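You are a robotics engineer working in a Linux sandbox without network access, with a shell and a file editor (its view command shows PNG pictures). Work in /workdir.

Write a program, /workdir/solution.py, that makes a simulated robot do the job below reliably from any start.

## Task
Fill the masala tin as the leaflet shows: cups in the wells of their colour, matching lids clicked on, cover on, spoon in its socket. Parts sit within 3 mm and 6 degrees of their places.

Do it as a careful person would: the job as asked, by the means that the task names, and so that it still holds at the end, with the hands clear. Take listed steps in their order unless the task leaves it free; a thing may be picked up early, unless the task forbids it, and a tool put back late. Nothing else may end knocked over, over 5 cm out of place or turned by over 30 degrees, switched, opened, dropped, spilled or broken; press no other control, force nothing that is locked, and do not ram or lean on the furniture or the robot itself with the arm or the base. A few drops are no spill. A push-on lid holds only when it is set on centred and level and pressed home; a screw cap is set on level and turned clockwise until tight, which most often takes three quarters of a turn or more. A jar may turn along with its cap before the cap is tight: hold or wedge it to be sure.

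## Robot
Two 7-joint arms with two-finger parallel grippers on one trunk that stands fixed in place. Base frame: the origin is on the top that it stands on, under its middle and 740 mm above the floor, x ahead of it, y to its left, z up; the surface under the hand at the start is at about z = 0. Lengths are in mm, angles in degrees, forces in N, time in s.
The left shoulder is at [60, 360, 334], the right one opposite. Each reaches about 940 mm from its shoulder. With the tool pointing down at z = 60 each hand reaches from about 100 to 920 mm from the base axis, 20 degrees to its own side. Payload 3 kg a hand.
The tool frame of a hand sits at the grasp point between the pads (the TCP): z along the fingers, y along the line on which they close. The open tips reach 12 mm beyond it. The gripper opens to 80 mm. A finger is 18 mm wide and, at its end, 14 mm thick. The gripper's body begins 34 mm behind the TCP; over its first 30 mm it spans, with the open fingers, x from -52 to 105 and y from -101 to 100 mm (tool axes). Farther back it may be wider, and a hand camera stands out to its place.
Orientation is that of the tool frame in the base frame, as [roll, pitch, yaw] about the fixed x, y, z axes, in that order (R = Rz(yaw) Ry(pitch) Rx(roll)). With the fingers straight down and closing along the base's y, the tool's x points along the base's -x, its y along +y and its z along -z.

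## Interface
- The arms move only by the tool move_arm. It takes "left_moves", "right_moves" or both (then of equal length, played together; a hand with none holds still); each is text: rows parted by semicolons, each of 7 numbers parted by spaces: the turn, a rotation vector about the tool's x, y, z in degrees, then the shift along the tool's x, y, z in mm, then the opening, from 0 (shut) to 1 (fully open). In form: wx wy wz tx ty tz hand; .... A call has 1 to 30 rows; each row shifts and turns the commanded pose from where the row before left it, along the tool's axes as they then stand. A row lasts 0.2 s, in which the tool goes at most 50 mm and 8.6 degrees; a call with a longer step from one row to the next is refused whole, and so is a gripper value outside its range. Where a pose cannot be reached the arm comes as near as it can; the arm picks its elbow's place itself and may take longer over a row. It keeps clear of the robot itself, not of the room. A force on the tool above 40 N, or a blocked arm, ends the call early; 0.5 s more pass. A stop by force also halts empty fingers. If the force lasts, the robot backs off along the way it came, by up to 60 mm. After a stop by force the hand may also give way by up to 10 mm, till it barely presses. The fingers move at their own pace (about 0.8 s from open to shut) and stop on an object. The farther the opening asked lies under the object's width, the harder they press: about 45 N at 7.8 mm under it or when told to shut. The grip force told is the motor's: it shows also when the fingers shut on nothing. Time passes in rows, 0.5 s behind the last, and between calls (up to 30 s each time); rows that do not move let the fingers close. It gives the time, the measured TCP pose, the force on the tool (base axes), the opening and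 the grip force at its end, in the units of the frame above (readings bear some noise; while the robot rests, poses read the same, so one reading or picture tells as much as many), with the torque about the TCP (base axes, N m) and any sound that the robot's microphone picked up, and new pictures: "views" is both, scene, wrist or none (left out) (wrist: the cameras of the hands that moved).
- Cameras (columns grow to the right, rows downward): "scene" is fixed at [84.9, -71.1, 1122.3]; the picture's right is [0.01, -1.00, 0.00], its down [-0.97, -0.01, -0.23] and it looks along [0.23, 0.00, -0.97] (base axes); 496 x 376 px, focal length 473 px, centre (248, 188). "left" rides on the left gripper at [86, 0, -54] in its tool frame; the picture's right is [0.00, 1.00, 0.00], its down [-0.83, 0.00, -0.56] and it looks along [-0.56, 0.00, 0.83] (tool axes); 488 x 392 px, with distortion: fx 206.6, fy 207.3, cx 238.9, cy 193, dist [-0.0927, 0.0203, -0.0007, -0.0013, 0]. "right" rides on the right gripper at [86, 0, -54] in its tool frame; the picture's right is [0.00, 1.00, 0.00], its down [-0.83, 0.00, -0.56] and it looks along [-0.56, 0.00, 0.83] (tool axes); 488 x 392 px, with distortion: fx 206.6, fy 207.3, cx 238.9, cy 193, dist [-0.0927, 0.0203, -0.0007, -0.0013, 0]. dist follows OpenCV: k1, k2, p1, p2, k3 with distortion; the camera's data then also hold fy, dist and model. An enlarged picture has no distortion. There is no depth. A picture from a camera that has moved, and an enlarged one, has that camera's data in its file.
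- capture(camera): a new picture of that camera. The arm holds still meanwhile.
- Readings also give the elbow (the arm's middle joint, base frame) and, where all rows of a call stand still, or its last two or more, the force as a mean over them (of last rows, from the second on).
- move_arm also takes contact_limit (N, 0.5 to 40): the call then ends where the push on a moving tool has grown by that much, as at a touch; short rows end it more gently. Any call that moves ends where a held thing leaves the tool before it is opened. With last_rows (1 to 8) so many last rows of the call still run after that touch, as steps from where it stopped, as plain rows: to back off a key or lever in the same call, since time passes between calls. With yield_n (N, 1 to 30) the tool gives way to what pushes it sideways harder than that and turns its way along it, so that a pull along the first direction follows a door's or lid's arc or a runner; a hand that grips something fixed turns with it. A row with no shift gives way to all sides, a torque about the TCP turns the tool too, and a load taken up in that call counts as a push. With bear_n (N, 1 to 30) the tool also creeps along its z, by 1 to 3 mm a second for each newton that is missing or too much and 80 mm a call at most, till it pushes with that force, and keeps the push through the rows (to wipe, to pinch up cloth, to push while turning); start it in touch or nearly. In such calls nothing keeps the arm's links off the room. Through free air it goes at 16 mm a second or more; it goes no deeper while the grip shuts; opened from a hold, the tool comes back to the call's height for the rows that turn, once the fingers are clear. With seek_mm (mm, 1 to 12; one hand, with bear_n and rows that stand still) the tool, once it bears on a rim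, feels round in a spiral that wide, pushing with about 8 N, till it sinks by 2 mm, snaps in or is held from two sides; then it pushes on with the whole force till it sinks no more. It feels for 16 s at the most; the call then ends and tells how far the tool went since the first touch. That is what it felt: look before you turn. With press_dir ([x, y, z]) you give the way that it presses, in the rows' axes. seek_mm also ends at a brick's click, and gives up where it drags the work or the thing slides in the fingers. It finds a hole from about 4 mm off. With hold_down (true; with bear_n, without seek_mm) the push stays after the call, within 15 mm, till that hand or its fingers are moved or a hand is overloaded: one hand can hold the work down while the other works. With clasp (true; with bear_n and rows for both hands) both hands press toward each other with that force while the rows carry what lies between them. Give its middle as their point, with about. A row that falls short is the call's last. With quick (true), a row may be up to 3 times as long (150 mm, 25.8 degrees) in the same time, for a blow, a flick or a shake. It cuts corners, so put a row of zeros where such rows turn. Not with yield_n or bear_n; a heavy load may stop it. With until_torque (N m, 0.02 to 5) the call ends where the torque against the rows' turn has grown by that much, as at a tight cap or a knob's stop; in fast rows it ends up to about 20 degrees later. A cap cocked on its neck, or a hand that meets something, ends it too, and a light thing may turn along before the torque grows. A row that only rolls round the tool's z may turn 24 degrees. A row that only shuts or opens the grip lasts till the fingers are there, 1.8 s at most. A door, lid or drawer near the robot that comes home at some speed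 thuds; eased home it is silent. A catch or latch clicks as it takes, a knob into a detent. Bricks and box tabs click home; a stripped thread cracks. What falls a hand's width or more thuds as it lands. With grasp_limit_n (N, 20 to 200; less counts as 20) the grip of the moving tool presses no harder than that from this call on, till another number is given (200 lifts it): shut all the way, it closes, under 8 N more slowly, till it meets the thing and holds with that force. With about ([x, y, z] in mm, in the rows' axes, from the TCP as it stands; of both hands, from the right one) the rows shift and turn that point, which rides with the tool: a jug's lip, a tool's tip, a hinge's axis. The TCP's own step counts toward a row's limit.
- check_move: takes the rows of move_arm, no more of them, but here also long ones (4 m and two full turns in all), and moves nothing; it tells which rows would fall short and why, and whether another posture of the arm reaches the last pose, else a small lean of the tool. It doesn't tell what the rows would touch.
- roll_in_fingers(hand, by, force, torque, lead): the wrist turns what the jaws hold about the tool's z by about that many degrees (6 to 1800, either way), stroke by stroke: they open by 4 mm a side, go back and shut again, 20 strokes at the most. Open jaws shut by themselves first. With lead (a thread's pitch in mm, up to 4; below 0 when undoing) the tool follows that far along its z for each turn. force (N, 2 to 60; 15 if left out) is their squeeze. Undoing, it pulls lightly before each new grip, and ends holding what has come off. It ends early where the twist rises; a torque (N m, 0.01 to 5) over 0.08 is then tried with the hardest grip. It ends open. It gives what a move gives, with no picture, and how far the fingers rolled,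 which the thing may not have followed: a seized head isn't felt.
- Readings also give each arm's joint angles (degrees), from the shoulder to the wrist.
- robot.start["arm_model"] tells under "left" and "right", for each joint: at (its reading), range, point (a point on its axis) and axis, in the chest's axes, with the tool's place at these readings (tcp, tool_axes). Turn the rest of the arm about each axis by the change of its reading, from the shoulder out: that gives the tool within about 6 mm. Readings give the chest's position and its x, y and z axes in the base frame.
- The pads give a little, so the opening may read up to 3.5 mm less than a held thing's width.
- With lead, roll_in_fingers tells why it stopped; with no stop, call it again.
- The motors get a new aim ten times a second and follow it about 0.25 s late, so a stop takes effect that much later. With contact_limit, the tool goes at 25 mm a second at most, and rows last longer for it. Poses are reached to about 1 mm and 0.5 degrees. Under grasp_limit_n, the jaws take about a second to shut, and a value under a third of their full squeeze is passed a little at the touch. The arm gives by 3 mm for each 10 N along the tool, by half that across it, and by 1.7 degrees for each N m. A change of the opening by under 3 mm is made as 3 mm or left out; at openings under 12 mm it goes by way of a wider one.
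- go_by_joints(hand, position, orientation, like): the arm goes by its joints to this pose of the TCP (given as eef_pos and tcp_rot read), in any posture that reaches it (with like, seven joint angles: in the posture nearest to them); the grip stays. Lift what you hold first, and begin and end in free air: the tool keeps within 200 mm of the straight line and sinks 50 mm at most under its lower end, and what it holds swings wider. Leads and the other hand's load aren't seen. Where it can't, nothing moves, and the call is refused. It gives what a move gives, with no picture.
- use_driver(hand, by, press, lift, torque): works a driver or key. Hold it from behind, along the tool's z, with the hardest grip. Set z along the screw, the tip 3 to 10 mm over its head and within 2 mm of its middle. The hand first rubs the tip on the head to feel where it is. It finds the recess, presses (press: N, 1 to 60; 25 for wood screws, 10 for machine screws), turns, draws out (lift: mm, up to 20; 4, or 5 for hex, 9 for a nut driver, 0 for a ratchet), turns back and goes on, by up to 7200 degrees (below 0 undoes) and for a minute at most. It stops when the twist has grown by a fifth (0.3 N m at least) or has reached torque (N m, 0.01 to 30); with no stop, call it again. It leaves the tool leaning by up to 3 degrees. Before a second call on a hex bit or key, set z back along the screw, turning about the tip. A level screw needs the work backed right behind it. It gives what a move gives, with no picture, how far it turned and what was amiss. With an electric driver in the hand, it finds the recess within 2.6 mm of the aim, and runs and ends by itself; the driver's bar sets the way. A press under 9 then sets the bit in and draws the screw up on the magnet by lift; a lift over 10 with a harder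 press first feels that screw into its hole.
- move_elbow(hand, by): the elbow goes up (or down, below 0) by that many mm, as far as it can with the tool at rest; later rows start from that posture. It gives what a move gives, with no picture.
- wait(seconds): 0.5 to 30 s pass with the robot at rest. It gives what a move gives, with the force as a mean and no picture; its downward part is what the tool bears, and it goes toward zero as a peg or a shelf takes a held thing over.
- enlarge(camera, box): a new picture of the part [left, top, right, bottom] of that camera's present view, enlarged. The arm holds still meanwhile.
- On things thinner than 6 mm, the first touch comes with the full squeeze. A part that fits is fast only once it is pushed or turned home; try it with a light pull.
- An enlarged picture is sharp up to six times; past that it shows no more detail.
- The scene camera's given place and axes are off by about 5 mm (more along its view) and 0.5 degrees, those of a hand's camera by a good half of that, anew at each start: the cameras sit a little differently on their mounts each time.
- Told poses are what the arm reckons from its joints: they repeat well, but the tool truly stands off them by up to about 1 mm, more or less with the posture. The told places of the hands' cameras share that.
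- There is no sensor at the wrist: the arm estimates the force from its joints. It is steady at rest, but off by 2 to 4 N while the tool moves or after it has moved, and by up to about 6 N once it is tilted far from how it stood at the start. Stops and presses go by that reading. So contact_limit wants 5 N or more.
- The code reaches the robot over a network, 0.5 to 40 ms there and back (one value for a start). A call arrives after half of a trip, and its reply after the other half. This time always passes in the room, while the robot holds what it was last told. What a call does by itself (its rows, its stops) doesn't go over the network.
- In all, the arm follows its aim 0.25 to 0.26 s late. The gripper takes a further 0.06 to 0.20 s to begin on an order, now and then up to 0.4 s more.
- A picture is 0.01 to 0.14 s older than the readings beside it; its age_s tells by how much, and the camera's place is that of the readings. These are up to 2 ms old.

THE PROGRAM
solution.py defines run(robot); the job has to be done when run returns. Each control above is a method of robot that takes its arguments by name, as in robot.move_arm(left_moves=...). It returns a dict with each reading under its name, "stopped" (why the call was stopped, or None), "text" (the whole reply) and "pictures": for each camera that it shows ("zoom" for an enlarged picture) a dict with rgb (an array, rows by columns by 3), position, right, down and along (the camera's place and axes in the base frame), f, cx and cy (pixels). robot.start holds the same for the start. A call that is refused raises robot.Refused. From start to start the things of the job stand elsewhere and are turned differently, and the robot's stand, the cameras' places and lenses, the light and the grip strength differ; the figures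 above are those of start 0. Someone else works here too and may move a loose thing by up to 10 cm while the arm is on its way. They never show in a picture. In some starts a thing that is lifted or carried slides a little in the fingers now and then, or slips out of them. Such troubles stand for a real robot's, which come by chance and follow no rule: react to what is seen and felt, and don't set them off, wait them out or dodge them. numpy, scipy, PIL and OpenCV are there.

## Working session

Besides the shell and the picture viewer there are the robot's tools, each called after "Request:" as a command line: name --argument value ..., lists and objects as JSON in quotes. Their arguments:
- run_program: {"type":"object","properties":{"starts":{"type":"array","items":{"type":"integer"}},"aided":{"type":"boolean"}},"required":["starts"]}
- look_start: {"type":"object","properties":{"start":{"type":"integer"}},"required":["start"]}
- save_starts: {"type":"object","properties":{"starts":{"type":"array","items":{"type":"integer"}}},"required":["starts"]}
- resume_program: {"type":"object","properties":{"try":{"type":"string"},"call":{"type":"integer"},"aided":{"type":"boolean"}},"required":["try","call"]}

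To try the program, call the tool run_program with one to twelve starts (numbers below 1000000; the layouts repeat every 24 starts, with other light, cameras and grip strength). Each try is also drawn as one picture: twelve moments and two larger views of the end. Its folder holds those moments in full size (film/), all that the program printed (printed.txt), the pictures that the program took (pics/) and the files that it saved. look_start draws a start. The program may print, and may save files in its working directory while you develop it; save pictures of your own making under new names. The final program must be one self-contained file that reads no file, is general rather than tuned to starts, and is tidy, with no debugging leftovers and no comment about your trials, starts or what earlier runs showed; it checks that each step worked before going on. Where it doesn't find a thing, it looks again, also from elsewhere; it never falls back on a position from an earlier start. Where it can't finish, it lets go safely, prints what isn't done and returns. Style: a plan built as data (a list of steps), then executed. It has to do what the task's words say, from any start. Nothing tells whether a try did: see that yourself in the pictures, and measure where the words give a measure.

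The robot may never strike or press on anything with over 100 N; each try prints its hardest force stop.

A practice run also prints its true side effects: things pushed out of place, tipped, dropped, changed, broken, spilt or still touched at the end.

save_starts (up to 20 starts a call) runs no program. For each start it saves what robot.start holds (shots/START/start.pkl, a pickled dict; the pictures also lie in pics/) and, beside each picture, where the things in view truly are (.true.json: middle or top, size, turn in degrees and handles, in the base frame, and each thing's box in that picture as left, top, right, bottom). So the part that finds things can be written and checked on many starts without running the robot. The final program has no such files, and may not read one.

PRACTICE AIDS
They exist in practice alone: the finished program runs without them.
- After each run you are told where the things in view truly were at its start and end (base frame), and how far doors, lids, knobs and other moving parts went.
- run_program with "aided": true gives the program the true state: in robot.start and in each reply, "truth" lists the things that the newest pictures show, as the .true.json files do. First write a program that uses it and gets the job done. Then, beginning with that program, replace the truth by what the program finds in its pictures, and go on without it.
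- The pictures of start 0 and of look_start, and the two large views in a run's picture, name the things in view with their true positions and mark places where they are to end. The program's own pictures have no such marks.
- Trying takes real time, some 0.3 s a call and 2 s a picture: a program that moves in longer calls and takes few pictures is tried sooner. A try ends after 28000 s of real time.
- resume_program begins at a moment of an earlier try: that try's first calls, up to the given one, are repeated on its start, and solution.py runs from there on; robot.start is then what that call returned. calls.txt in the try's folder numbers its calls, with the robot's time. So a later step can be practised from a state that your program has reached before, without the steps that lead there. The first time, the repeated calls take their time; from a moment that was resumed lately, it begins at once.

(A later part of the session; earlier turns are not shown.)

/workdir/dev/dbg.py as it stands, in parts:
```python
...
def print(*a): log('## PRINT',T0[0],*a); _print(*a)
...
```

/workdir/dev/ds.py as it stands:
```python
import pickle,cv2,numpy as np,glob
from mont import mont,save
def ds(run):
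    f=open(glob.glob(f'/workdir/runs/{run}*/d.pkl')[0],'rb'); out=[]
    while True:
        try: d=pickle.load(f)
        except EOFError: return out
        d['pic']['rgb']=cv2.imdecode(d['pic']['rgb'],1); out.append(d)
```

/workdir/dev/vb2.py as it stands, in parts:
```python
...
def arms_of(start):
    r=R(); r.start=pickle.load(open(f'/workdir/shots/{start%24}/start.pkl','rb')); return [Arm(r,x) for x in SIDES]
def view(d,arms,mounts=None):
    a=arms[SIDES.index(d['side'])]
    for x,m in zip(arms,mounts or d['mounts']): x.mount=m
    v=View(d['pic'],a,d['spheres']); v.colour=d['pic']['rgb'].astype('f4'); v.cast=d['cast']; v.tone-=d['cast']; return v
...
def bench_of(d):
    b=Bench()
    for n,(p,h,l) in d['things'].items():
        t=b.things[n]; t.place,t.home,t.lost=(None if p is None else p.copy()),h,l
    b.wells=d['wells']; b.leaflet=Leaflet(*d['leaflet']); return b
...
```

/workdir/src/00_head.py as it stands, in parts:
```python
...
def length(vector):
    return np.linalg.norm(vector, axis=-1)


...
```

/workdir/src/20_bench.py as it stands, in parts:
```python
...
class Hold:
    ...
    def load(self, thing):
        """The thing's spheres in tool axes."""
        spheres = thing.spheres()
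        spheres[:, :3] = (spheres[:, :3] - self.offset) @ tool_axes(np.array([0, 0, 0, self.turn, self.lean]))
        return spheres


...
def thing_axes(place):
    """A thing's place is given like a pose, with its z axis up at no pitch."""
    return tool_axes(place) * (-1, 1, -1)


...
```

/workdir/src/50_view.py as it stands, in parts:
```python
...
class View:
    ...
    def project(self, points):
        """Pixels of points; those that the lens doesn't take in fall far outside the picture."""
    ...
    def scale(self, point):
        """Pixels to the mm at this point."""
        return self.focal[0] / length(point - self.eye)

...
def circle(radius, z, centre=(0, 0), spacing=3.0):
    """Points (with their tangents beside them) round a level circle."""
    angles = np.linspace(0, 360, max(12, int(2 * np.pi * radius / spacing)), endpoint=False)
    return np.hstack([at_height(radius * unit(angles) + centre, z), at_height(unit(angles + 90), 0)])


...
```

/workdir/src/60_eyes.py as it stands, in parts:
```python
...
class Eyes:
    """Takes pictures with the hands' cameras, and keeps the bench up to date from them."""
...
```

```bash
cd /workdir; cat src/00_head.py src/40_plan.py
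```

```text
"""Fill the masala tin as its leaflet shows: cups, lids, cover, spoon.

The job is the list PLAN at the end of this file.  Each step finds its part with
the hand cameras, plans a clear way for one arm, moves the part and then checks
the result; a step that failed is tried again from what the cameras show then.

Lengths are in mm, angles in degrees.  A pose is (x, y, z, heading, pitch): the
heading is the way the hand's camera looks, and a positive pitch leans the hand
away from its camera's side, so that the camera rises.
"""
from contextlib import contextmanager, suppress
from copy import copy, deepcopy
from dataclasses import dataclass, replace
from itertools import product

import cv2
import numpy as np
from scipy.ndimage import maximum_filter
from scipy.optimize import linear_sum_assignment
from scipy.spatial.transform import Rotation

# ------------------------------------------------------------------ the parts

CUP_RADIUS, CUP_LIP, CUP_HEIGHT = 24.5, 23.2, 42.0
LID_RADIUS, LID_PLUG, LID_TOP, LID_KNOB, LID_HEIGHT, PLUG_RADIUS = 25.2, 6.0, 10.0, 7.0, 24.0, 20.5
LID_SEAT = 40.0                      # underside of a lid that is home on a cup in the tin
TIN_RADIUS, TIN_LEDGE = 114.0, 16.0
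RIM_RADIUS, RIM_BORE, RIM_TOP = 108.0, 105.0, 30.0
WELL_RING, WELL_RADIUS, WELL_TOP, WELL_FLOOR, LABEL_RADIUS = 69.0, 25.5, 14.0, 4.0, 23.2
SOCKET_ARM, SOCKET_RADIUS, SOCKET_BORE, SOCKET_TOP, SOCKET_FLOOR = 132.0, 10.5, 6.75, 36.0, 4.0
COVER_RADIUS, COVER_WINDOW, COVER_TOP, COVER_KNOB, COVER_HEIGHT = 112.5, 96.4, 60.0, 15.0, 86.0
HANDLE_END, BOWL_MIDDLE, BOWL_END = -40.0, 50.0, 65.0           # along the spoon, from the middle of its handle
HANDLE_RADIUS, BOWL_LENGTH, BOWL_WIDTH, BOWL_RIM, BOWL_HOLLOW = 6.0, 31.4, 23.0, 3.3, (28.3, 21.3)
TAPER = (HANDLE_END, 2.0, 35.0), (HANDLE_RADIUS, HANDLE_RADIUS, 4.3)
LEAFLET_LEAN, LEAFLET_HEIGHT = 0.58, 270.0      # it recedes by LEAN for each mm of height
LEAFLET_WIDTH = 420.0
TABLE_BESIDE, WALL_BESIDE, WALL_BEHIND = 560.0, 920.0, 270.0      # safe room from the middle of the leaflet's foot

# Tones (see View) of each spice's paint seen from above, of that paint on a cup's wall, and of the spice itself.
PAINTS = {
    "masala": ((0.42, 0.66, 0.86), (0.09, 0.27, 0.44), (0.10, -0.24, -0.69)),          # white
    "fennel": ((-0.45, 0.23, 0.02), (-0.85, -0.30, -0.62), (-0.11, 0.14, -0.09)),      # green
    "chilli": ((0.30, -0.45, -0.30), (-0.21, -0.90, -0.92), (0.05, -0.69, -0.74)),     # red
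    "turmeric": ((0.52, 0.63, -0.17), (0.04, 0.06, -0.88), (0.40, 0.36, -0.90)),       # yellow
    "coriander": ((-0.45, 0.05, 0.75), (-0.94, -0.54, 0.07), (-0.04, 0.02, -0.16)),    # blue
    "cumin": ((-0.66, -0.45, -0.25), (-0.97, -0.92, -0.82), (-0.41, -0.35, -0.45)),    # black
    "mustard": ((-0.13, -0.18, 0.59), (-0.56, -0.71, -0.01), (-0.79, -0.78, -0.65)),   # purple
}
WOOD = (0.15, 0.08, -0.03)

SIDES = ("left", "right")
FINGERTIPS = 12.0                    # how far they reach beyond the TCP
FULL_OPENING, LOOSE = 80.0, 9.0      # the fingers let go by opening LOOSE wider than a thing


class Trouble(Exception):
    """A step went otherwise than planned; it may be tried again."""


class Refusal(Trouble):
    """The robot refused a call, and nothing moved."""


def unit(angle):
    """Level unit vector(s) at this bearing."""
    angle = np.radians(angle)
    return np.stack([np.cos(angle), np.sin(angle)], -1)


def bearing(vector):
    return np.degrees(np.arctan2(vector[..., 1], vector[..., 0]))


def wrap(angle):
    return (np.asarray(angle) + 180.0) % 360.0 - 180.0


def length(vector):
    return np.linalg.norm(vector, axis=-1)


def at_height(xy, z):
    xy = np.asarray(xy, float)
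    return np.concatenate([xy, np.broadcast_to(z, xy.shape[:-1])[..., None]], -1)


def ring(radius, z, count):
    """Points round a level circle about the origin."""
    return at_height(radius * unit(np.arange(count) * 360.0 / count), z)


WELLS = np.vstack([(0, 0), WELL_RING * unit(np.arange(30, 360, 60))])      # in the tin's axes, with its socket along x


def raised(pose, height):
    return pose + np.multiply.outer(height, [0, 0, 1, 0, 0])


def tool_axes(pose):
    """Rotation matrices (the tool's axes as columns) of poses."""
    heading, pitch = np.radians(pose[..., 3]), np.radians(pose[..., 4])
    ch, sh, cp, sp = np.cos(heading), np.sin(heading), np.cos(pitch), np.sin(pitch)
    return np.stack([np.stack([-ch * cp, -sh * cp, sp], -1),
                     np.stack([-sh, ch, 0 * ch], -1),
                     np.stack([-ch * sp, -sh * sp, -cp], -1)], -1)


def pose_of(position, axes):
    return np.r_[position, bearing(axes[:2, 1]) - 90, np.degrees(np.arctan2(axes[2, 0], -axes[2, 2]))]


# ------------------------------------------------------------------- planning

HOVER, LAST_LOOK = 76.0, 30.0        # a hand looks at a thing from this far before taking it
PARK = np.array([340.0, 500.0, 600.0, 25.0, 0.0])
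SHY = 10.0                           # the robot keeps its arms this much farther apart than from itself
ROOMY = 35.0                         # the merit of a way that leaves room for error
MIRROR = {"left": np.array([1, 1, 1, 1, 1]), "right": np.array([1, -1, 1, -1, 1])}
ALL_ROUND = np.arange(0, 360, 15)
LEANS = (0, 15, -15, 30, -30, 45, 55)
SKEWS = np.array([0, 20, -20, 40, -40])      # taken this far askew, the spoon turns into line as the fingers shut
MEETING = np.array([450.0, -20.0, 200.0, 90.0, -45.0])      # where the spoon is held out to the left hand
RETREAT = np.array([450.0, -180.0, 300.0, 30.0, 0.0])       # where the right hand goes then, to untwist
BY_THE_BOWL = Hold((BOWL_MIDDLE, 0, 0), BOWL_WIDTH, BOWL_WIDTH + 30, lean=90)


def backed(poses, distance, lowest=FREE_HEIGHT):
    """The poses drawn back along the fingers."""
    poses = poses - distance * np.concatenate([tool_axes(poses)[..., 2], np.zeros(poses.shape[:-1] + (2,))], -1)
    return raised(poses, np.maximum(lowest - poses[..., 2], 0))


def on_edge(thing, places):
    """The thing tipped either way at these places: a hand can turn it nearly upright, or from upside down onto its side."""
    height, slant = KINDS[thing.kind].on_edge
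    if abs(thing.place[4]) > slant + 95:
        height, slant = 37, 110
    return np.vstack([places + (0, 0, height, 0, side * slant) for side in (-1, 1)])


def holds_on(thing):
    """The holds by which a thing can be laid elsewhere the right way up, the plainest first."""
    kind, slant = KINDS[thing.kind], thing.place[4]
    usual = kind.hold.offset
    if thing.kind == "spoon":
        return [replace(kind.hold, offset=np.add(usual, (0, 0, lean / 30)), turn=turn, lean=lean)
                for lean in (0, 15, 30) for turn in (0, 180)]
    if thing.overturned:        # by its waist, where a lid is as wide as a cup
        return [Hold((0, 0, kind.waist) - 5 * tool_axes(np.array([0, 0, 0, 0, lean]))[:, 2], 49, 59, lean=lean)
                for lean in (slant - 15, slant - 25, slant, 50 - slant, 35 - slant)]
    return [replace(kind.hold, offset=np.add(usual, (np.clip(lean / 5, -6, 6), 0, abs(lean) / 20)), lean=lean) for lean in LEANS]


def rough_holds_on(thing):
    """The holds from straight above by which a cup or lid that lies askew can be got out of a tight spot."""
    return [Hold((0, 0, KINDS[thing.kind].waist + short), 53, opening, anyhow=True)
            for opening in (69, 62) for short in (2, 7) if thing.spice and thing.place[4] > 8]


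@dataclass
class Transfer:
    """One way to take a thing and bring it somewhere."""
    arm: Arm
    hold: Hold
    heading: float                   # the heading that the thing counts as having when it is taken
    posture: np.ndarray              # from which the hand looks at it and goes down to it
    way: np.ndarray                  # the hand's poses: lifted, on the way, over the goal, at the goal
    merit: float


class Planner:
    """Finds clear ways for one arm at a time, while the other is parked."""

    def __init__(self, arms, bench):
        self.arms, self.bench = arms, bench
        self.parked = {arm: arm.chain.postures((PARK * MIRROR[arm.side])[None], PLAIN_STYLES)[0][0] for arm in arms}
        stops = np.array([(x, y, 300, heading, 0) for x, y in ((380, -40), (400, 250), (400, 500), (290, 600))
                          for heading in range(0, 360, 60)], float)
        self.stops = {arm: arm.chain.postures(stops * MIRROR[arm.side], PLAIN_STYLES[:1])[0] for arm in arms}
        self.styles, self.margin = PLAIN_STYLES, BODY_MARGIN
        self.failed = []             # arms and grasp poses that came to nothing

    def other(self, arm):
        return next(other for other in self.arms if other is not arm)

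    def room(self, arm, *without, parked=True):
        """The room round this arm, with the other one as it stands or, for what is yet to be taken, parked."""
        other = self.other(arm)
        joints = self.parked[other] if parked and not arm.held else other.joints
        spheres = other.chain.spheres(joints[None], FULL_OPENING, other.held and other.hold.load(other.held))
        robot = np.vstack([POST_POLE, np.hstack(spheres)[0] + (0, 0, 0, SHY)])
        return Room(robot, other.chain.points[1], self.bench.columns(*without, arm.held, other.held), self.bench.leaflet, self.margin)

    def route(self, arm, goal, margin):
        """Postures through which the empty hand gets to this one, by up to two stops, or None."""
        chain, stops, ends = arm.chain, self.stops[arm], np.array([arm.joints, goal])
        berth = np.clip(self.bench.leaflet.gap(np.hstack(chain.spheres(ends, arm.opening))).min() - 20, LEAST_BERTH, WIDE_BERTH)
        room = replace(self.room(arm, parked=False), margin=margin, berth=berth)
        needed = min(0, chain.slack(ends, room, arm.opening).min() - 2)
        if chain.swing(arm.joints, goal, room, arm.opening)[0] > needed:
            return [goal]
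        firsts = np.flatnonzero(chain.swing(arm.joints, stops, room, arm.opening) > needed)
        lasts = np.flatnonzero(chain.swing(goal, stops, room, arm.opening) > needed)
        pairs = sorted(product(firsts, lasts), key=lambda pair: np.abs(
            np.diff([arm.joints, *stops[list(pair)], goal], axis=0)).max(1).sum() + 60 * (pair[0] != pair[1]))
        for first, last in pairs[:40]:
            if first == last or chain.swing(stops[first], stops[last], room, arm.opening)[0] > 0:
                return [stops[i] for i in dict.fromkeys((first, last))] + [goal]
        return None

    def is_clear(self, arm, way, thing, opening):
        """The hand can slide through these poses, by what is known now."""
        room = replace(self.room(arm, thing, parked=False), margin=0)
        return arm.chain.sweep(arm.joints, np.array([[arm.pose, *way]]), room, opening)[1][0] > -5

    def outlook(self, arm, poses, parked=True):
        """The best clear posture at one of these poses, or None."""
        joints, which = arm.chain.postures(poses, PLAIN_STYLES)
        if not len(joints):
            return None
        slack = arm.chain.slack(joints, self.room(arm, parked=parked), FULL_OPENING)
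        merit = np.where(slack > 0, np.minimum(slack, 12) - 0.5 * which - np.abs(joints[:, 2]) / 30, -np.inf)
        return joints[merit.argmax()] if slack.max() > 0 else None

    def grasps(self, arm, thing, hold, headings):
        """Clear ways down to the thing, the best first: headings, postures over it and at it, slack."""
        poses = hold.on(thing, headings)
        fresh = [not any(arm is tried and length((pose - bad)[:3]) < 20 and abs(wrap(pose[3] - bad[3])) < 50
                         and abs(pose[4] - bad[4]) < 5 for tried, bad in self.failed) for pose in poses]
        poses, headings = poses[fresh], np.asarray(headings)[fresh]
        above, which = arm.chain.postures(backed(poses, HOVER), self.styles) if len(poses) else ([], [])
        if not len(which):
            return []
        room, opening = self.room(arm, thing), hold.opening
        at, slack = arm.chain.sweep(above, np.stack([backed(poses, HOVER), poses], 1)[which], room, opening)
        slack = np.minimum(slack, arm.chain.slack(above, room, opening))
        best = {which[i]: i for i in np.argsort(slack - np.abs(above[:, 2]) / 20) if slack[i] > 0}
        ease = np.abs(above[:, 6] - arm.chain.limits[6].mean()) / 25
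        return [(headings[which[i]], above[i], at[i], slack[i]) for i in sorted(best.values(), key=lambda i: ease[i] - slack[i])]

    def carry(self, arm, thing, hold, joints, starts, goals):
        """For hands that hold the thing at the starts: the best way of each to one of the goals, and its merit."""
        chain, room, load = arm.chain, self.room(arm, thing), hold.load(thing)
        ends = hold.hand(goals)
        postures, which = chain.postures(ends, self.styles)
        good = np.unique(which[chain.slack(postures, room, hold.width + LOOSE) > 0]) if len(which) else []
        ways, merits = np.zeros((len(starts), 4, 5)), np.full(len(starts), -np.inf)
        if not len(good):
            return ways, merits
        # Each end at the heading that keeps the wrist within its turn, and for each start the least turns only.
        ends, goals = ends[good], goals[good]
        swing = bearing(ends[:, :2] - chain.base) - bearing(starts[:, None, :2] - chain.base)
        roll = (joints[:, 6, None] - chain.limits[6].mean()) * chain.sense
        turn = roll + wrap(swing) - wrap(roll + swing - (ends[:, 3] - starts[:, 3, None]))
        order = np.argsort(np.abs(turn), axis=1)
        order = order[:, np.unique(np.linspace(0, len(ends) - 1, 8).astype(int))]
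        start, end = np.repeat(np.arange(len(starts)), order.shape[1]), order.ravel()
        last = ends[end]
        last[:, 3] = starts[start, 3] + turn[start, end]
        bottoms = np.array([hold.place(pose)[2] for pose in starts])
        for rank, (height, bend) in enumerate(product(KINDS[thing.kind].heights, (None, 0.0, 0.6))):
            lifted = raised(starts[start], np.maximum(height - bottoms[start], 0))
            over = raised(last, np.maximum(height - goals[end, 2], 0))
            between = (lifted + over) / 2
            if bend is not None:
                between = lifted + bend * (over - lifted)
                between[:, 0] = np.maximum(between[:, 0], 370)
            way = np.stack([starts[start], lifted, between, over, last], 1)
            moved, rising = chain.sweep(joints[start], way[:, :2], room, hold.width)
            moved, passing = chain.sweep(moved, way[:, 1:4], room, hold.width, load)
            live = np.flatnonzero(np.minimum(rising, passing) > 0)
            if len(live):
                slack = chain.sweep(moved[live], way[live, 3:], room, hold.width + LOOSE)[1]
                slack = np.min([slack, rising[live], passing[live]], 0)
                for i, merit in zip(live, np.where(slack > 0, slack - np.abs(turn[start, end][live]) / 40 - rank, -np.inf)):
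                    if merit > merits[start[i]]:
                        ways[start[i]], merits[start[i]] = way[i, 1:], merit
            if merits.max() > 8 - rank:
                break
        return ways, merits

    def transfer(self, thing, holds, goals, arms=None):
        """The best way to bring the thing to one of the goals, or None; earlier holds are preferred."""
        askew = np.abs(np.radians(thing.place[4]) * unit(ALL_ROUND)[:, 1]) * KINDS[thing.kind].columns[0][2]
        square = SKEWS if thing.kind == "spoon" else ALL_ROUND[askew < 4.4]
        nearest = sorted(arms or self.arms, key=lambda arm: length(thing.place[:2] - arm.chain.base))
        options = []
        for (rank, hold), arm in product(enumerate(holds), nearest):
            grasps = self.grasps(arm, thing, hold, thing.place[3] + (ALL_ROUND if hold.anyhow else square))[:8]
            if grasps:
                heading, above, at, slack = map(np.array, zip(*grasps))
                ways, merits = self.carry(arm, thing, hold, at, hold.on(thing, heading), goals)
                merits += 2 * np.minimum(slack, 15) - np.arange(len(slack)) / 2 - 3 * rank
                merits -= np.abs(heading - thing.place[3]) / 4 * (thing.kind == "spoon")
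                options += [Transfer(arm, hold, heading[i], above[i], ways[i], merits[i])
                            for i in np.flatnonzero(np.isfinite(merits))]
            if any(option.merit > 33 - 3 * rank for option in options):
                break
        return max(options, key=lambda option: option.merit, default=None)

    def homeward(self, thing):
        """The best way to bring the thing straight to where it belongs (the spoon: to the other hand), or None."""
        home, holds = self.bench.home(thing), [KINDS[thing.kind].hold]
        if thing.kind != "spoon":
            return self.transfer(thing, holds, turned(home, home[3] + ALL_ROUND))
        options = []
        for taker in self.arms:
            meeting = MEETING * MIRROR[taker.side]
            transfer = self.transfer(thing, holds, meeting[None], [self.other(taker)])
            if transfer:
                pose = BY_THE_BOWL.hand(meeting)
                merit = self.carry(taker, thing, BY_THE_BOWL, self.outlook(taker, pose[None])[None], pose[None], home[None])[1][0]
                if np.isfinite(merit):
                    options.append(replace(transfer, merit=min(transfer.merit, ROOMY + merit)))
        return max(options, key=lambda option: option.merit, default=None)

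    def onward(self, arm, goals):
        """A way on which the hand brings what it holds to one of these places, or None."""
        for margin in (BODY_MARGIN, BODY_MARGIN - 12) if len(goals) else ():
            with self.supposing(margin=margin):
                ways, merits = self.carry(arm, arm.held, arm.hold, arm.joints[None], arm.pose[None], goals)
            if np.isfinite(merits[0]):
                return ways[0]
        return None

    def resting_places(self, thing, serves):
        """Places that serve, at a few free spots on the table near the thing, some within each arm's reach."""
        leaflet, others = self.bench.leaflet, self.bench.columns(thing)
        grid = np.array(list(product(range(200, 620, 30), range(-540, 541, 30)))) + (0, leaflet.foot[1])
        headings, free = ALL_ROUND[::3], np.inf
        for along, _, radius, _ in KINDS[thing.kind].columns:
            points = grid[:, None] + along * unit(headings)
            gaps = [(length(points[..., None, :] - others[:, :2]) - others[:, 3]).min(-1),
                    leaflet.gap(at_height(at_height(points, 0), 0)) - 30, TABLE_BESIDE - np.abs(points[..., 1] - leaflet.foot[1])]
            free = np.minimum(free, np.min(gaps, 0) - radius)
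        reach = np.array([length(grid - arm.chain.base) for arm in self.arms])
        risk = sum(np.maximum(300 - length(grid - other.place[:2]), 0) for other in self.bench.known(thing) if other.lost)
        order = np.argsort(length(grid - thing.place[:2]) - 4 * np.minimum(free.max(1), 65) + 3 * risk)
        found, tried = [], []
        for handy in (reach < 660) & (reach.min(0) > 330) & (free.max(1) > 24):
            enough, most = len(found) + 2, len(tried) + 9
            for i in order[handy[order]]:
                if len(found) < enough and len(tried) < most and all(length(grid[i] - other) > 70 for other in tried):
                    tried.append(grid[i])
                    places = turned(np.r_[grid[i], HANDLE_RADIUS * (thing.kind == "spoon"), 0, 0], headings[free[i] > 24])
                    places = list(filter(serves, places)) if thing.kind == "spoon" else list(places) * serves(places[0])
                    found += [places] if places else []
        return np.array(sum(found, [])).reshape(-1, 5)

    @contextmanager
    def supposing(self, **changes):
        """Plan with another bench, other styles or another margin for a while."""
        were = {name: getattr(self, name) for name in changes}
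        vars(self).update(changes)
        try:
            yield
        finally:
            vars(self).update(were)

    def is_handy(self, thing):
        """It can be brought straight home from where it is, when its turn comes."""
        with self.supposing(bench=self.bench.finished() if thing.kind == "spoon" else self.bench):
            transfer = self.homeward(thing)
        return bool(transfer and (thing.kind != "spoon" or transfer.merit > ROOMY))

    def aside(self, thing, anyhow=False):
        """The best way to bring a thing that is awkward to take to a place where it is not, or None."""
        holds = rough_holds_on(thing) if anyhow else holds_on(thing)
        if not holds:
            return None
        with self.supposing(bench=self.bench.without(thing)):
            goals = self.resting_places(thing, lambda place: self.is_handy(replace(thing, place=place)))
        goals = on_edge(thing, goals) if thing.overturned and not anyhow else goals
        for odd in (False, True) if len(goals) else ():
            with self.supposing(styles=PLAIN_STYLES + ODD_STYLES * odd, margin=BODY_MARGIN - 10 * odd):
                transfer = self.transfer(thing, holds, goals)
            if transfer:
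                return transfer
        return None

    def in_the_way(self, thing):
        """The loose things and open cups that stand where the fingers would go, the worst first."""
        def is_open_cup(other):
            return other.kind == "cup" and other.spice != thing.spice and not self.bench.things[f"{other.spice} lid"].home

        fingers = thing.middle[:2] + 35 * unit(thing.place[3] + np.array([90, -90]))
        gaps = {other: min(length(fingers - (x, y)).min() - radius for x, y, _, radius, _ in other.columns())
                for other in self.bench.known(thing, self.bench.tin) if not other.home or is_open_cup(other)}
        return sorted((other for other in gaps if gaps[other] < 40), key=gaps.get)

    def put_away(self, arm):
        """A way on which the hand brings what it holds to a free spot on the table; failing that, straight down."""
        thing = arm.held
        thing.place = arm.hold.place(arm.measured)

        def way_to(places):
            return self.onward(arm, on_edge(thing, places) if abs(arm.hold.lean) > LYING else places)

        way = way_to(self.resting_places(thing, lambda place: thing.kind != "spoon" or way_to(place[None]) is not None))
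        return np.array([arm.pose, raised(arm.pose, -thing.place[2])]) if way is None else way
```

```bash
cd /workdir; cat src/20_bench.py; cat dev/f1.py dev/vb2.py dev/l0.py dev/topple.py
```

```text
# ------------------------------------------------------------ what lies where

LYING = 60.0                         # a cup or lid that leans more has fallen over
MOVED_BY = 100.0                     # how far someone else may shift a loose thing


@dataclass
class Hold:
    """How a hand has a thing."""
    offset: tuple                    # the TCP in the thing's axes
    width: float                     # what the fingers read on it
    opening: float                   # the opening that goes round it
    turn: float = 0.0                # the hand's heading and pitch against the thing's
    lean: float = 0.0
    anyhow: bool = False             # it is taken as if it stood upright, and may turn in the fingers

    def fits(self, width, play):
        return abs(width - self.width) < play + 11 * self.anyhow

    def between(self, place, pose):
        """This hold as it is with the thing at the place and the hand at the pose."""
        turn, lean = pose[3:] - place[3:]
        return replace(self, offset=(pose[:3] - place[:3]) @ thing_axes(place), turn=turn, lean=lean)

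    def facing(self, thing, headings):
        """The places that the thing counts as having when taken at these headings; of a slant, the part along each is kept."""
        kind, places = KINDS[thing.kind], turned(thing.place, headings)
        places[:, 4] *= 0 if self.anyhow else unit(places[:, 3] - thing.place[3])[:, 0]
        places[:, :3] += (thing_axes(thing.place) - thing_axes(places)) @ ((0, 0, kind.waist) if self.anyhow else kind.hold.offset)
        return places

    def hand(self, places):
        """The hand's poses that bring the thing to these places."""
        return np.concatenate([places[..., :3] + thing_axes(places) @ self.offset,
                               places[..., 3:] + (self.turn, self.lean)], -1)

    def on(self, thing, headings):
        """The hand's poses that take the thing at these headings."""
        return self.hand(self.facing(thing, headings))

    def place(self, pose):
        """The thing's place with the hand at this pose."""
        place = pose - (0, 0, 0, self.turn, self.lean)
        place[:3] -= thing_axes(place) @ self.offset
        return place

    def load(self, thing):
        """The thing's spheres in tool axes."""
        spheres = thing.spheres()
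        spheres[:, :3] = (spheres[:, :3] - self.offset) @ tool_axes(np.array([0, 0, 0, self.turn, self.lean]))
        return spheres


@dataclass
class Kind:
    """How a kind of thing stands in the way, and how it is handled."""
    columns: tuple                   # upright tubes: distance along its heading, bore, radius, top
    hold: Hold = None                # the usual one
    heights: tuple = ()              # heights to carry it at, the lowest first
    entry: float = 0.0               # how far it sinks into its seat
    zoom: float = 2.0                # how much a close look at it is enlarged
    waist: float = 0.0               # where along its axis its bulk lies
    on_edge: tuple = (13, 30)        # left at this height and slant, it rocks onto its underside

    @property
    def top(self):
        return self.columns[0][3]


KINDS = {
    "tin": Kind(((0, RIM_BORE, TIN_RADIUS, RIM_TOP), (0, 0, RIM_BORE, WELL_TOP), (SOCKET_ARM, 0, SOCKET_RADIUS, SOCKET_TOP))),
    "cup": Kind(((0, 0, CUP_RADIUS, CUP_HEIGHT),),
                Hold((0, 0, 32), 48.5, 59), heights=(66, 104), entry=10, zoom=3, waist=21),
    "lid": Kind(((0, 0, LID_RADIUS, LID_TOP), (0, 0, LID_KNOB, LID_HEIGHT)),
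                Hold((0, 0, 24), 13.2, 36), heights=(76, 104), entry=7, zoom=3, waist=8, on_edge=(34, 66)),
    "cover": Kind(((0, 0, COVER_RADIUS, COVER_TOP), (0, 0, COVER_KNOB, COVER_HEIGHT)),
                  Hold((0, 0, 77), 28.8, 56), heights=(86, 110), entry=15, zoom=1.5, waist=58),
    "spoon": Kind(tuple((along, 0, 8, 6) for along in range(-35, 35, 13)) + ((BOWL_MIDDLE, 0, 16, 8),),
                  Hold((0, 0, 8), 11.5, 46), heights=(70, 100, 140), entry=32,
                  on_edge=(-22, 48)),        # pushed down that far, it turns flat in the fingers
}


def thing_axes(place):
    """A thing's place is given like a pose, with its z axis up at no pitch."""
    return tool_axes(place) * (-1, 1, -1)


@dataclass(eq=False)
class Thing:
    kind: str
    spice: str = ""
    place: np.ndarray = None         # middle of its underside (the spoon's: of its handle); None if not known
    home: bool = False               # it sits where it belongs, and moves with the tin
    lost: bool = True                # it has to be looked for before its place can be trusted

    @property
    def name(self):
        return f"{self.spice} {self.kind}".strip()

    @property
    def overturned(self):
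        return bool(self.spice) and abs(self.place[4]) > LYING

    @property
    def middle(self):
        return self.place[:3] + thing_axes(self.place) @ KINDS[self.kind].hold.offset

    def columns(self):
        axes = thing_axes(self.place)
        return [(*(self.place[:2] + axes[:2] @ (along, 0, top / 2)), bore, radius,
                 self.place[2] + axes[2] @ (along, 0, top) + radius * abs(axes[2, 0]))
                for along, bore, radius, top in KINDS[self.kind].columns]

    def tubes(self):
        """Its columns as far as they hide other things (x, y, bore, radius, bottom, top); the cover's top is glass."""
        return [(x, y, COVER_WINDOW if radius == COVER_RADIUS else bore, radius, self.place[2], top)
                for x, y, bore, radius, top in self.columns()]

    def spheres(self):
        """Spheres round its outline, in its own axes."""
        if self.kind == "spoon":
            return np.array([(along, 0, 0, radius) for along, _, radius, _ in KINDS["spoon"].columns], float)
        _, _, radius, top = KINDS[self.kind].columns[0]
        centres = np.vstack([ring(radius - 6, z, 8 + int(radius / 4)) for z in {6, max(6, top - 6)}])
        return np.column_stack([centres, np.full(len(centres), 7.0)])


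def turned(place, headings):
    """The place at each of these headings."""
    places = np.tile(np.asarray(place, float), (len(headings), 1))
    places[:, 3] = headings
    return places


class Bench:
    """All that is known of the table."""

    def __init__(self):
        things = [Thing(kind) for kind in ("tin", "cover", "spoon")]
        things += [Thing(kind, spice) for kind in ("cup", "lid") for spice in PAINTS]
        self.things = {thing.name: thing for thing in things}
        self.tin = self.things["tin"]
        self.wells = {}              # the middle of each spice's well, in the tin's axes
        self.leaflet = Leaflet(np.array([570.0, 0.0]), 90.0, 2000.0)    # until it is seen: all across the far side

    def known(self, *without):
        return [thing for thing in self.things.values() if thing.place is not None and thing not in without]

    def trusted(self, *without):
        return [thing for thing in self.known(*without) if not (self.tin if thing.home else thing).lost]

    def lost(self):
        """The things to look for; the tin has to wait while the cover lies askew on it."""
        cover = self.things["cover"]
        hidden = not (cover.lost or cover.home) and cover.place[2] > 12 and length((cover.place - self.tin.place)[:2]) < 200
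        return [thing for thing in self.things.values() if thing.lost and not (hidden and thing is self.tin)]

    def doubt(self, place, *without):
        """Something unforeseen is at this place: the loose things round it have to be looked for again."""
        for thing in self.known(*without):
            gap = min(length(place[:2] - (x, y)) - radius for x, y, _, radius, _ in thing.columns())
            thing.lost |= bool(gap < MOVED_BY + CUP_RADIUS and not thing.home)

    def columns(self, *without):
        return np.array([column for thing in self.known(*without) for column in thing.columns()]).reshape(-1, 5)

    def tubes(self, *without):
        return [tube for thing in self.trusted(*without) for tube in thing.tubes()]

    def home(self, thing):
        """The place where the thing belongs."""
        centre, heading = self.tin.place[:2], self.tin.place[3]
        if thing.kind == "spoon":
            return np.r_[centre + SOCKET_ARM * unit(heading), SOCKET_FLOOR - HANDLE_END, heading, -90]
        if thing.spice:
            centre = centre + thing_axes(self.tin.place)[:2, :2] @ self.wells[thing.spice]
        return np.r_[centre, {"cup": WELL_FLOOR, "lid": LID_SEAT, "cover": TIN_LEDGE}[thing.kind], heading, 0]

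    def without(self, thing):
        bench = copy(self)
        bench.things = {name: other for name, other in self.things.items() if other is not thing}
        return bench

    def finished(self):
        """A bench on which only the spoon is still to be put away."""
        bench = Bench()
        bench.leaflet, bench.things["cover"].home = self.leaflet, True
        bench.put(bench.tin, self.tin.place)
        return bench

    def with_tin(self, place):
        bench = deepcopy(self)
        bench.put(bench.tin, place)
        return bench

    def put(self, thing, place):
        """Note a thing's place; what the tin holds goes with it."""
        thing.place, thing.lost = place, False
        for part in self.things.values():
            if part.home:
                part.place = self.home(part)


from vb2 import *
CASES=pickle.load(open('/workdir/dev/fall.pkl','rb'))
LAST=[]; _r=Sight.refine
def refine(s,a): LAST.append(s); return _r(s,a)
Sight.refine=refine
def case(k):
    name,D,t=CASES[k]; arms=arms_of(0); D=[dict(d,pic=dict(d['pic'],rgb=cv2.imdecode(d['pic']['rgb'],1))) for d in D]
    V=[view(d,arms) for d in D]; b=bench_of(D[-1]); return Eyes(arms,b),V,b.things[name],t
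if __name__=='__main__':
  for k in [k for k in CASES if any(a in k for a in sys.argv[1:])] if sys.argv[1][0]!='%' else list(CASES)[int(sys.argv[1][1:])::2]:
    E,V,th,t=case(k); t0=time.time(); LAST.clear(); r=E.find_fallen(V,th)
    c=th.place[:3]+thing_axes(th.place)[:,2]*{'cup':21,'lid':12,'cover':43}[th.kind]; e=c-t['centre']; bad=not r or length(e)>6 or abs(th.place[4]-t["tilt"])>10
    print('BAD' if bad else 'ok ',k,th.name,r,f'{time.time()-t0:.0f}s',e,round(th.place[4]),'true',t['centre'],t['tilt'],sorted([(round(f.score,2),round(float(f.misfit(th)),2),int(length(f.place[3:])),int(length(f.frame(f.place)[1]+f.frame(f.place)[0][:,2]*{'cup':21,'lid':12,'cover':43}[th.kind]-t['centre']))) for f in LAST],key=lambda x:x[1]/3-x[0])[:(4 if bad else 0)],flush=True)
import glob,pickle,time,sys
exec(''.join(open(f).read() for f in sorted(glob.glob('/workdir/src/[0-7]*.py'))))
from ds import *
np.set_printoptions(suppress=True,linewidth=200,precision=1)
class R: pass
def arms_of(start):
    r=R(); r.start=pickle.load(open(f'/workdir/shots/{start%24}/start.pkl','rb')); return [Arm(r,x) for x in SIDES]
def view(d,arms,mounts=None):
    a=arms[SIDES.index(d['side'])]
    for x,m in zip(arms,mounts or d['mounts']): x.mount=m
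    v=View(d['pic'],a,d['spheres']); v.colour=d['pic']['rgb'].astype('f4'); v.cast=d['cast']; v.tone-=d['cast']; return v
def views(D,idx,arms):
    out=[]
    for i in idx:
        v=view(D[i],arms,D[-1]['mounts'])
        if D[i]['zoom']: v.tone-=D[i-1]['cast']
        out.append(v)
    return out
def bench_of(d):
    b=Bench()
    for n,(p,h,l) in d['things'].items():
        t=b.things[n]; t.place,t.home,t.lost=(None if p is None else p.copy()),h,l
    b.wells=d['wells']; b.leaflet=Leaflet(*d['leaflet']); return b
def tplace(d,n):
    t=d['truth'][n]; c=np.array(t['centre'][:2])
    if n=='tin': return np.r_[c-14.5*unit(t['yaw']),0,t['yaw'],0]
    return np.r_[c,t['foot_top_z'][0],0,0]
def draw(v,pts,sc=2,im=None,col=(0,255,0)):
    if im is None: im=cv2.resize(np.clip(255*(v.colour/255)**.7,0,255).astype('u1'),None,fx=sc,fy=sc,interpolation=cv2.INTER_CUBIC)
    for u in v.project(pts): cv2.circle(im,tuple(int(x*16) for x in (u+.5)*sc-.5),12,col,-1,cv2.LINE_AA,4)
    return im
from vb2 import *
import os
cases=pickle.load(open('lying.pkl','rb')) if os.path.exists('lying.pkl') else {}
for r in sorted(glob.glob(f'/workdir/runs/{sys.argv[1]}*')):
    run=r.split('/')[-1]; D=ds(run)
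    for l in open(r+'/log.txt'):
        if l.startswith('## LYING'):
            name,label,found,lost,n0,n1,close=eval(l[9:])
            t=D[n1-1]['truth'].get(name); label=np.array(label); found=np.array(found)
            dot=thing_axes(label)[:,2]@thing_axes(found)[:,2]; e=found[:3]+21*thing_axes(found)[:,2]-t['centre']
            print(run[4:],name,'lost' if lost else '',n1-n0,len(close),'dot %.2f'%dot,e,'tilt',t['tilt'],'<<<<' if dot<.9 or lost or length(e)>5 else '')
            enc=lambda d:dict(d,pic=dict(d['pic'],rgb=cv2.imencode('.png',d['pic']['rgb'])[1]))
            if 80<t['tilt']<100: cases[f'{run[9:]}_{name[:-4]}']=dict(name=name,label=label,found=found,truth=t,near=[enc(d) for d in D[n0:n1]],close=[[enc(D[i]),enc(D[i+1])] for i in close])
pickle.dump(cases,open('lying.pkl','wb')); print(len(cases))

# ==== practice only: lay each cup on its side, and take pictures of it
def run(robot):
    job=Job(robot); JOB[:]=[job]; b=job.bench
    attempt(job,*PLAN[0]); attempt(job,*PLAN[1])
    r=np.random.default_rng(int(abs(robot.start['left_eef_pos'][0]*1000+robot.start['pictures']['scene']['position'][0]*977)))
    for spice in PAINTS:
      try:
        job.recover(); job.find_lost()
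        thing=b.things[f'{spice} cup']; tr=None
        for _ in range(40):
            xy=np.array([r.uniform(150,520),b.leaflet.foot[1]+r.uniform(-420,480)]); C=b.columns(thing)
            if (length(C[:,:2]-xy)-C[:,3]).min()<55: continue
            P=turned(np.r_[xy,0,0,0],ALL_ROUND[::3]+r.uniform(0,45)); P[:,:2]-=21*unit(P[:,3]); goals=P+(0,0,26,0,90)
            tr=job.planner.transfer(thing,[h for h in holds_on(thing) if h.lean==-30],goals)
            if tr: break
        if not tr: log('## no topple',spice); continue
        arm=tr.arm; way=job.take(thing,tr); arm.slide(*way[:-1]); arm.slide(way[-1],touch=8); job.let_go(arm)
        label=thing.place.copy(); thing.place=np.r_[xy,0,0,0]; thing.lost=True; n0=NPIC[0]
        job.look_near(thing); n1=NPIC[0]; found=thing.place.copy(); close=[]
        if not thing.lost and thing.overturned:
            back=found.copy(); back[:3]+=42*thing_axes(found)[:,2]; back[3]+=180; back[4]=180-found[4]
            for place in (found,back):
                thing.place=place
                for hold,a in product(holds_on(thing)[:2]+holds_on(thing)[3:4],job.arms):
                    g=job.planner.grasps(a,thing,hold,place[3]+np.array([0,180]))
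                    if g:
                        job.park(job.planner.other(a)); a.fingers(hold.opening); job.go(a,g[0][1]); close.append(NPIC[0]); job.eyes.look_closely(a,thing.middle,3); break
            thing.place=found
        log('## LYING',repr((thing.name,label.round(1).tolist(),found.round(1).tolist(),thing.lost,n0,n1,close)))
        thing.lost=False
      except Trouble as e: log('## trouble',e)
    for st in SURVEYS[:2]:
        n0=NPIC[0]; job.survey(st); log('## SURVEY',n0,NPIC[0])
```

```bash
cd /workdir/dev; cat > l1.py <<'E'
from vb2 import *
CASES=pickle.load(open('/workdir/dev/lying.pkl','rb'))
def dec(d): return dict(d,pic=dict(d['pic'],rgb=cv2.imdecode(d['pic']['rgb'],1)))
def case(k):
    c=CASES[k]; arms=arms_of(0); D=[dec(d) for d in c['near']]
    V=[view(d,arms) for d in D]; b=bench_of(D[-1]); return Eyes(arms,b),V,b.things[c['name']],c,arms
def crop(v,p,half=45,out=180):
    u=v.project(p); s=v.scale(p)*half
    M=np.array([[2*s/out,0,u[0]-s],[0,2*s/out,u[1]-s]])
    im=cv2.warpAffine(np.clip(255*(v.colour/255)**.8,0,255).astype('u1'),M,(out,out),flags=cv2.INTER_CUBIC|cv2.WARP_INVERSE_MAP)
    return im,lambda q:(v.project(q)-(u-s))*out/(2*s)
if __name__=='__main__':
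    rows=[]
    for k in [k for k in CASES if any(a in k for a in sys.argv[1:])]:
        E,V,th,c,arms=case(k); lab=c['label']; cen=np.array(c['truth']['centre']); ax=thing_axes(lab)[:,2]
        row=[]
        for v in V[:4]:
            im,pr=crop(v,cen); m=pr(cen+21*ax); cv2.circle(im,tuple(int(x) for x in m),2,(0,255,0),-1); row.append(im)
        for w,z in c['close'][:2]:
            w,z=dec(w),dec(z); vw=view(w,arms); vz=view(z,arms); im,pr=crop(vz,cen); row.append(im)
        row+= [np.zeros_like(row[0])]*(6-len(row)); r=np.hstack(row); cv2.putText(r,k,(2,12),0,.45,(255,255,255),1); rows.append(r)
    cv2.imwrite('/workdir/v/l1.png',np.vstack(rows)[...,::-1]); print(list(CASES))
E
python3 l1.py chilli
```

```text
['228_masala', '228_fennel', '228_chilli', '228_turmeric', '228_coriander', '228_cumin', '228_mustard', '233_masala', '233_fennel', '233_chilli', '233_turmeric', '233_coriander', '233_cumin', '233_mustard', '234_masala', '234_chilli', '234_turmeric', '234_coriander', '234_cumin', '234_mustard', '236_masala', '236_fennel', '236_chilli', '236_coriander', '236_cumin', '236_mustard', '238_masala', '238_fennel', '238_chilli', '238_turmeric', '238_coriander', '239_fennel', '239_chilli', '239_turmeric', '239_coriander', '239_cumin', '239_mustard']
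```

View /workdir/v/l1.png

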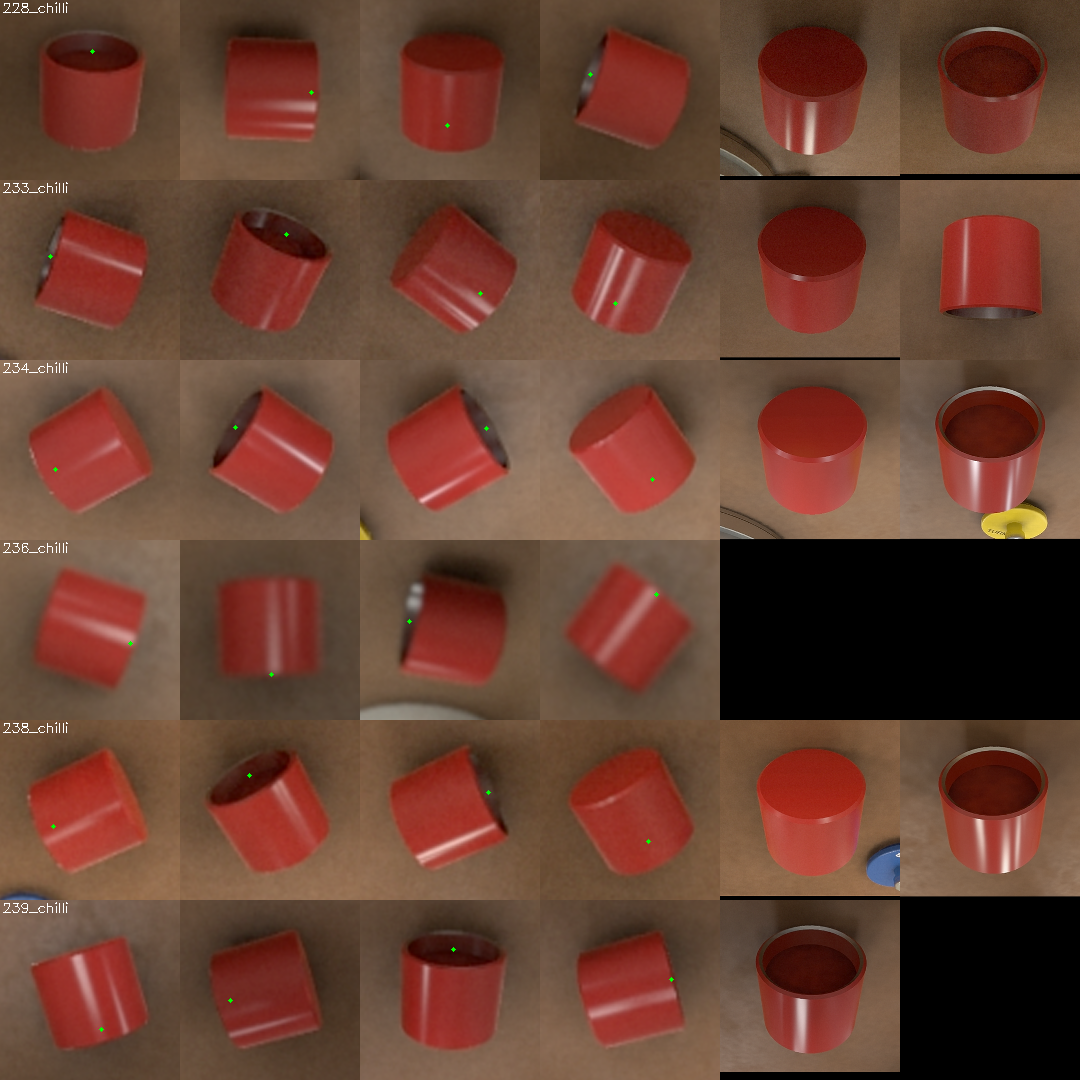

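```bash
cd /workdir/dev; cat > l2.py <<'E'
from l1 import *
tiles=[]
for k in sorted(CASES,key=lambda k:k[4:]):
    E,V,th,c,arms=case(k); lab=c['label']; cen=np.array(c['truth']['centre']); ax=thing_axes(lab)[:,2]
    for w,z in c['close'][:2]:
        vz=view(dec(z),arms); im,pr=crop(vz,cen,38,130); t=vz.eye-cen
        cv2.putText(im,f"{k[:7]} {np.degrees(np.arcsin(t@ax/length(t))):.0f}",(2,10),0,.36,(255,255,255),1); tiles.append(im)
n=10; tiles+=[np.zeros_like(tiles[0])]*(-len(tiles)%n)
cv2.imwrite('/workdir/v/l1.png',np.vstack([np.hstack(tiles[i:i+n]) for i in range(0,len(tiles),n)])[...,::-1])
E
python3 l2.py
```

```text
(no output)
```

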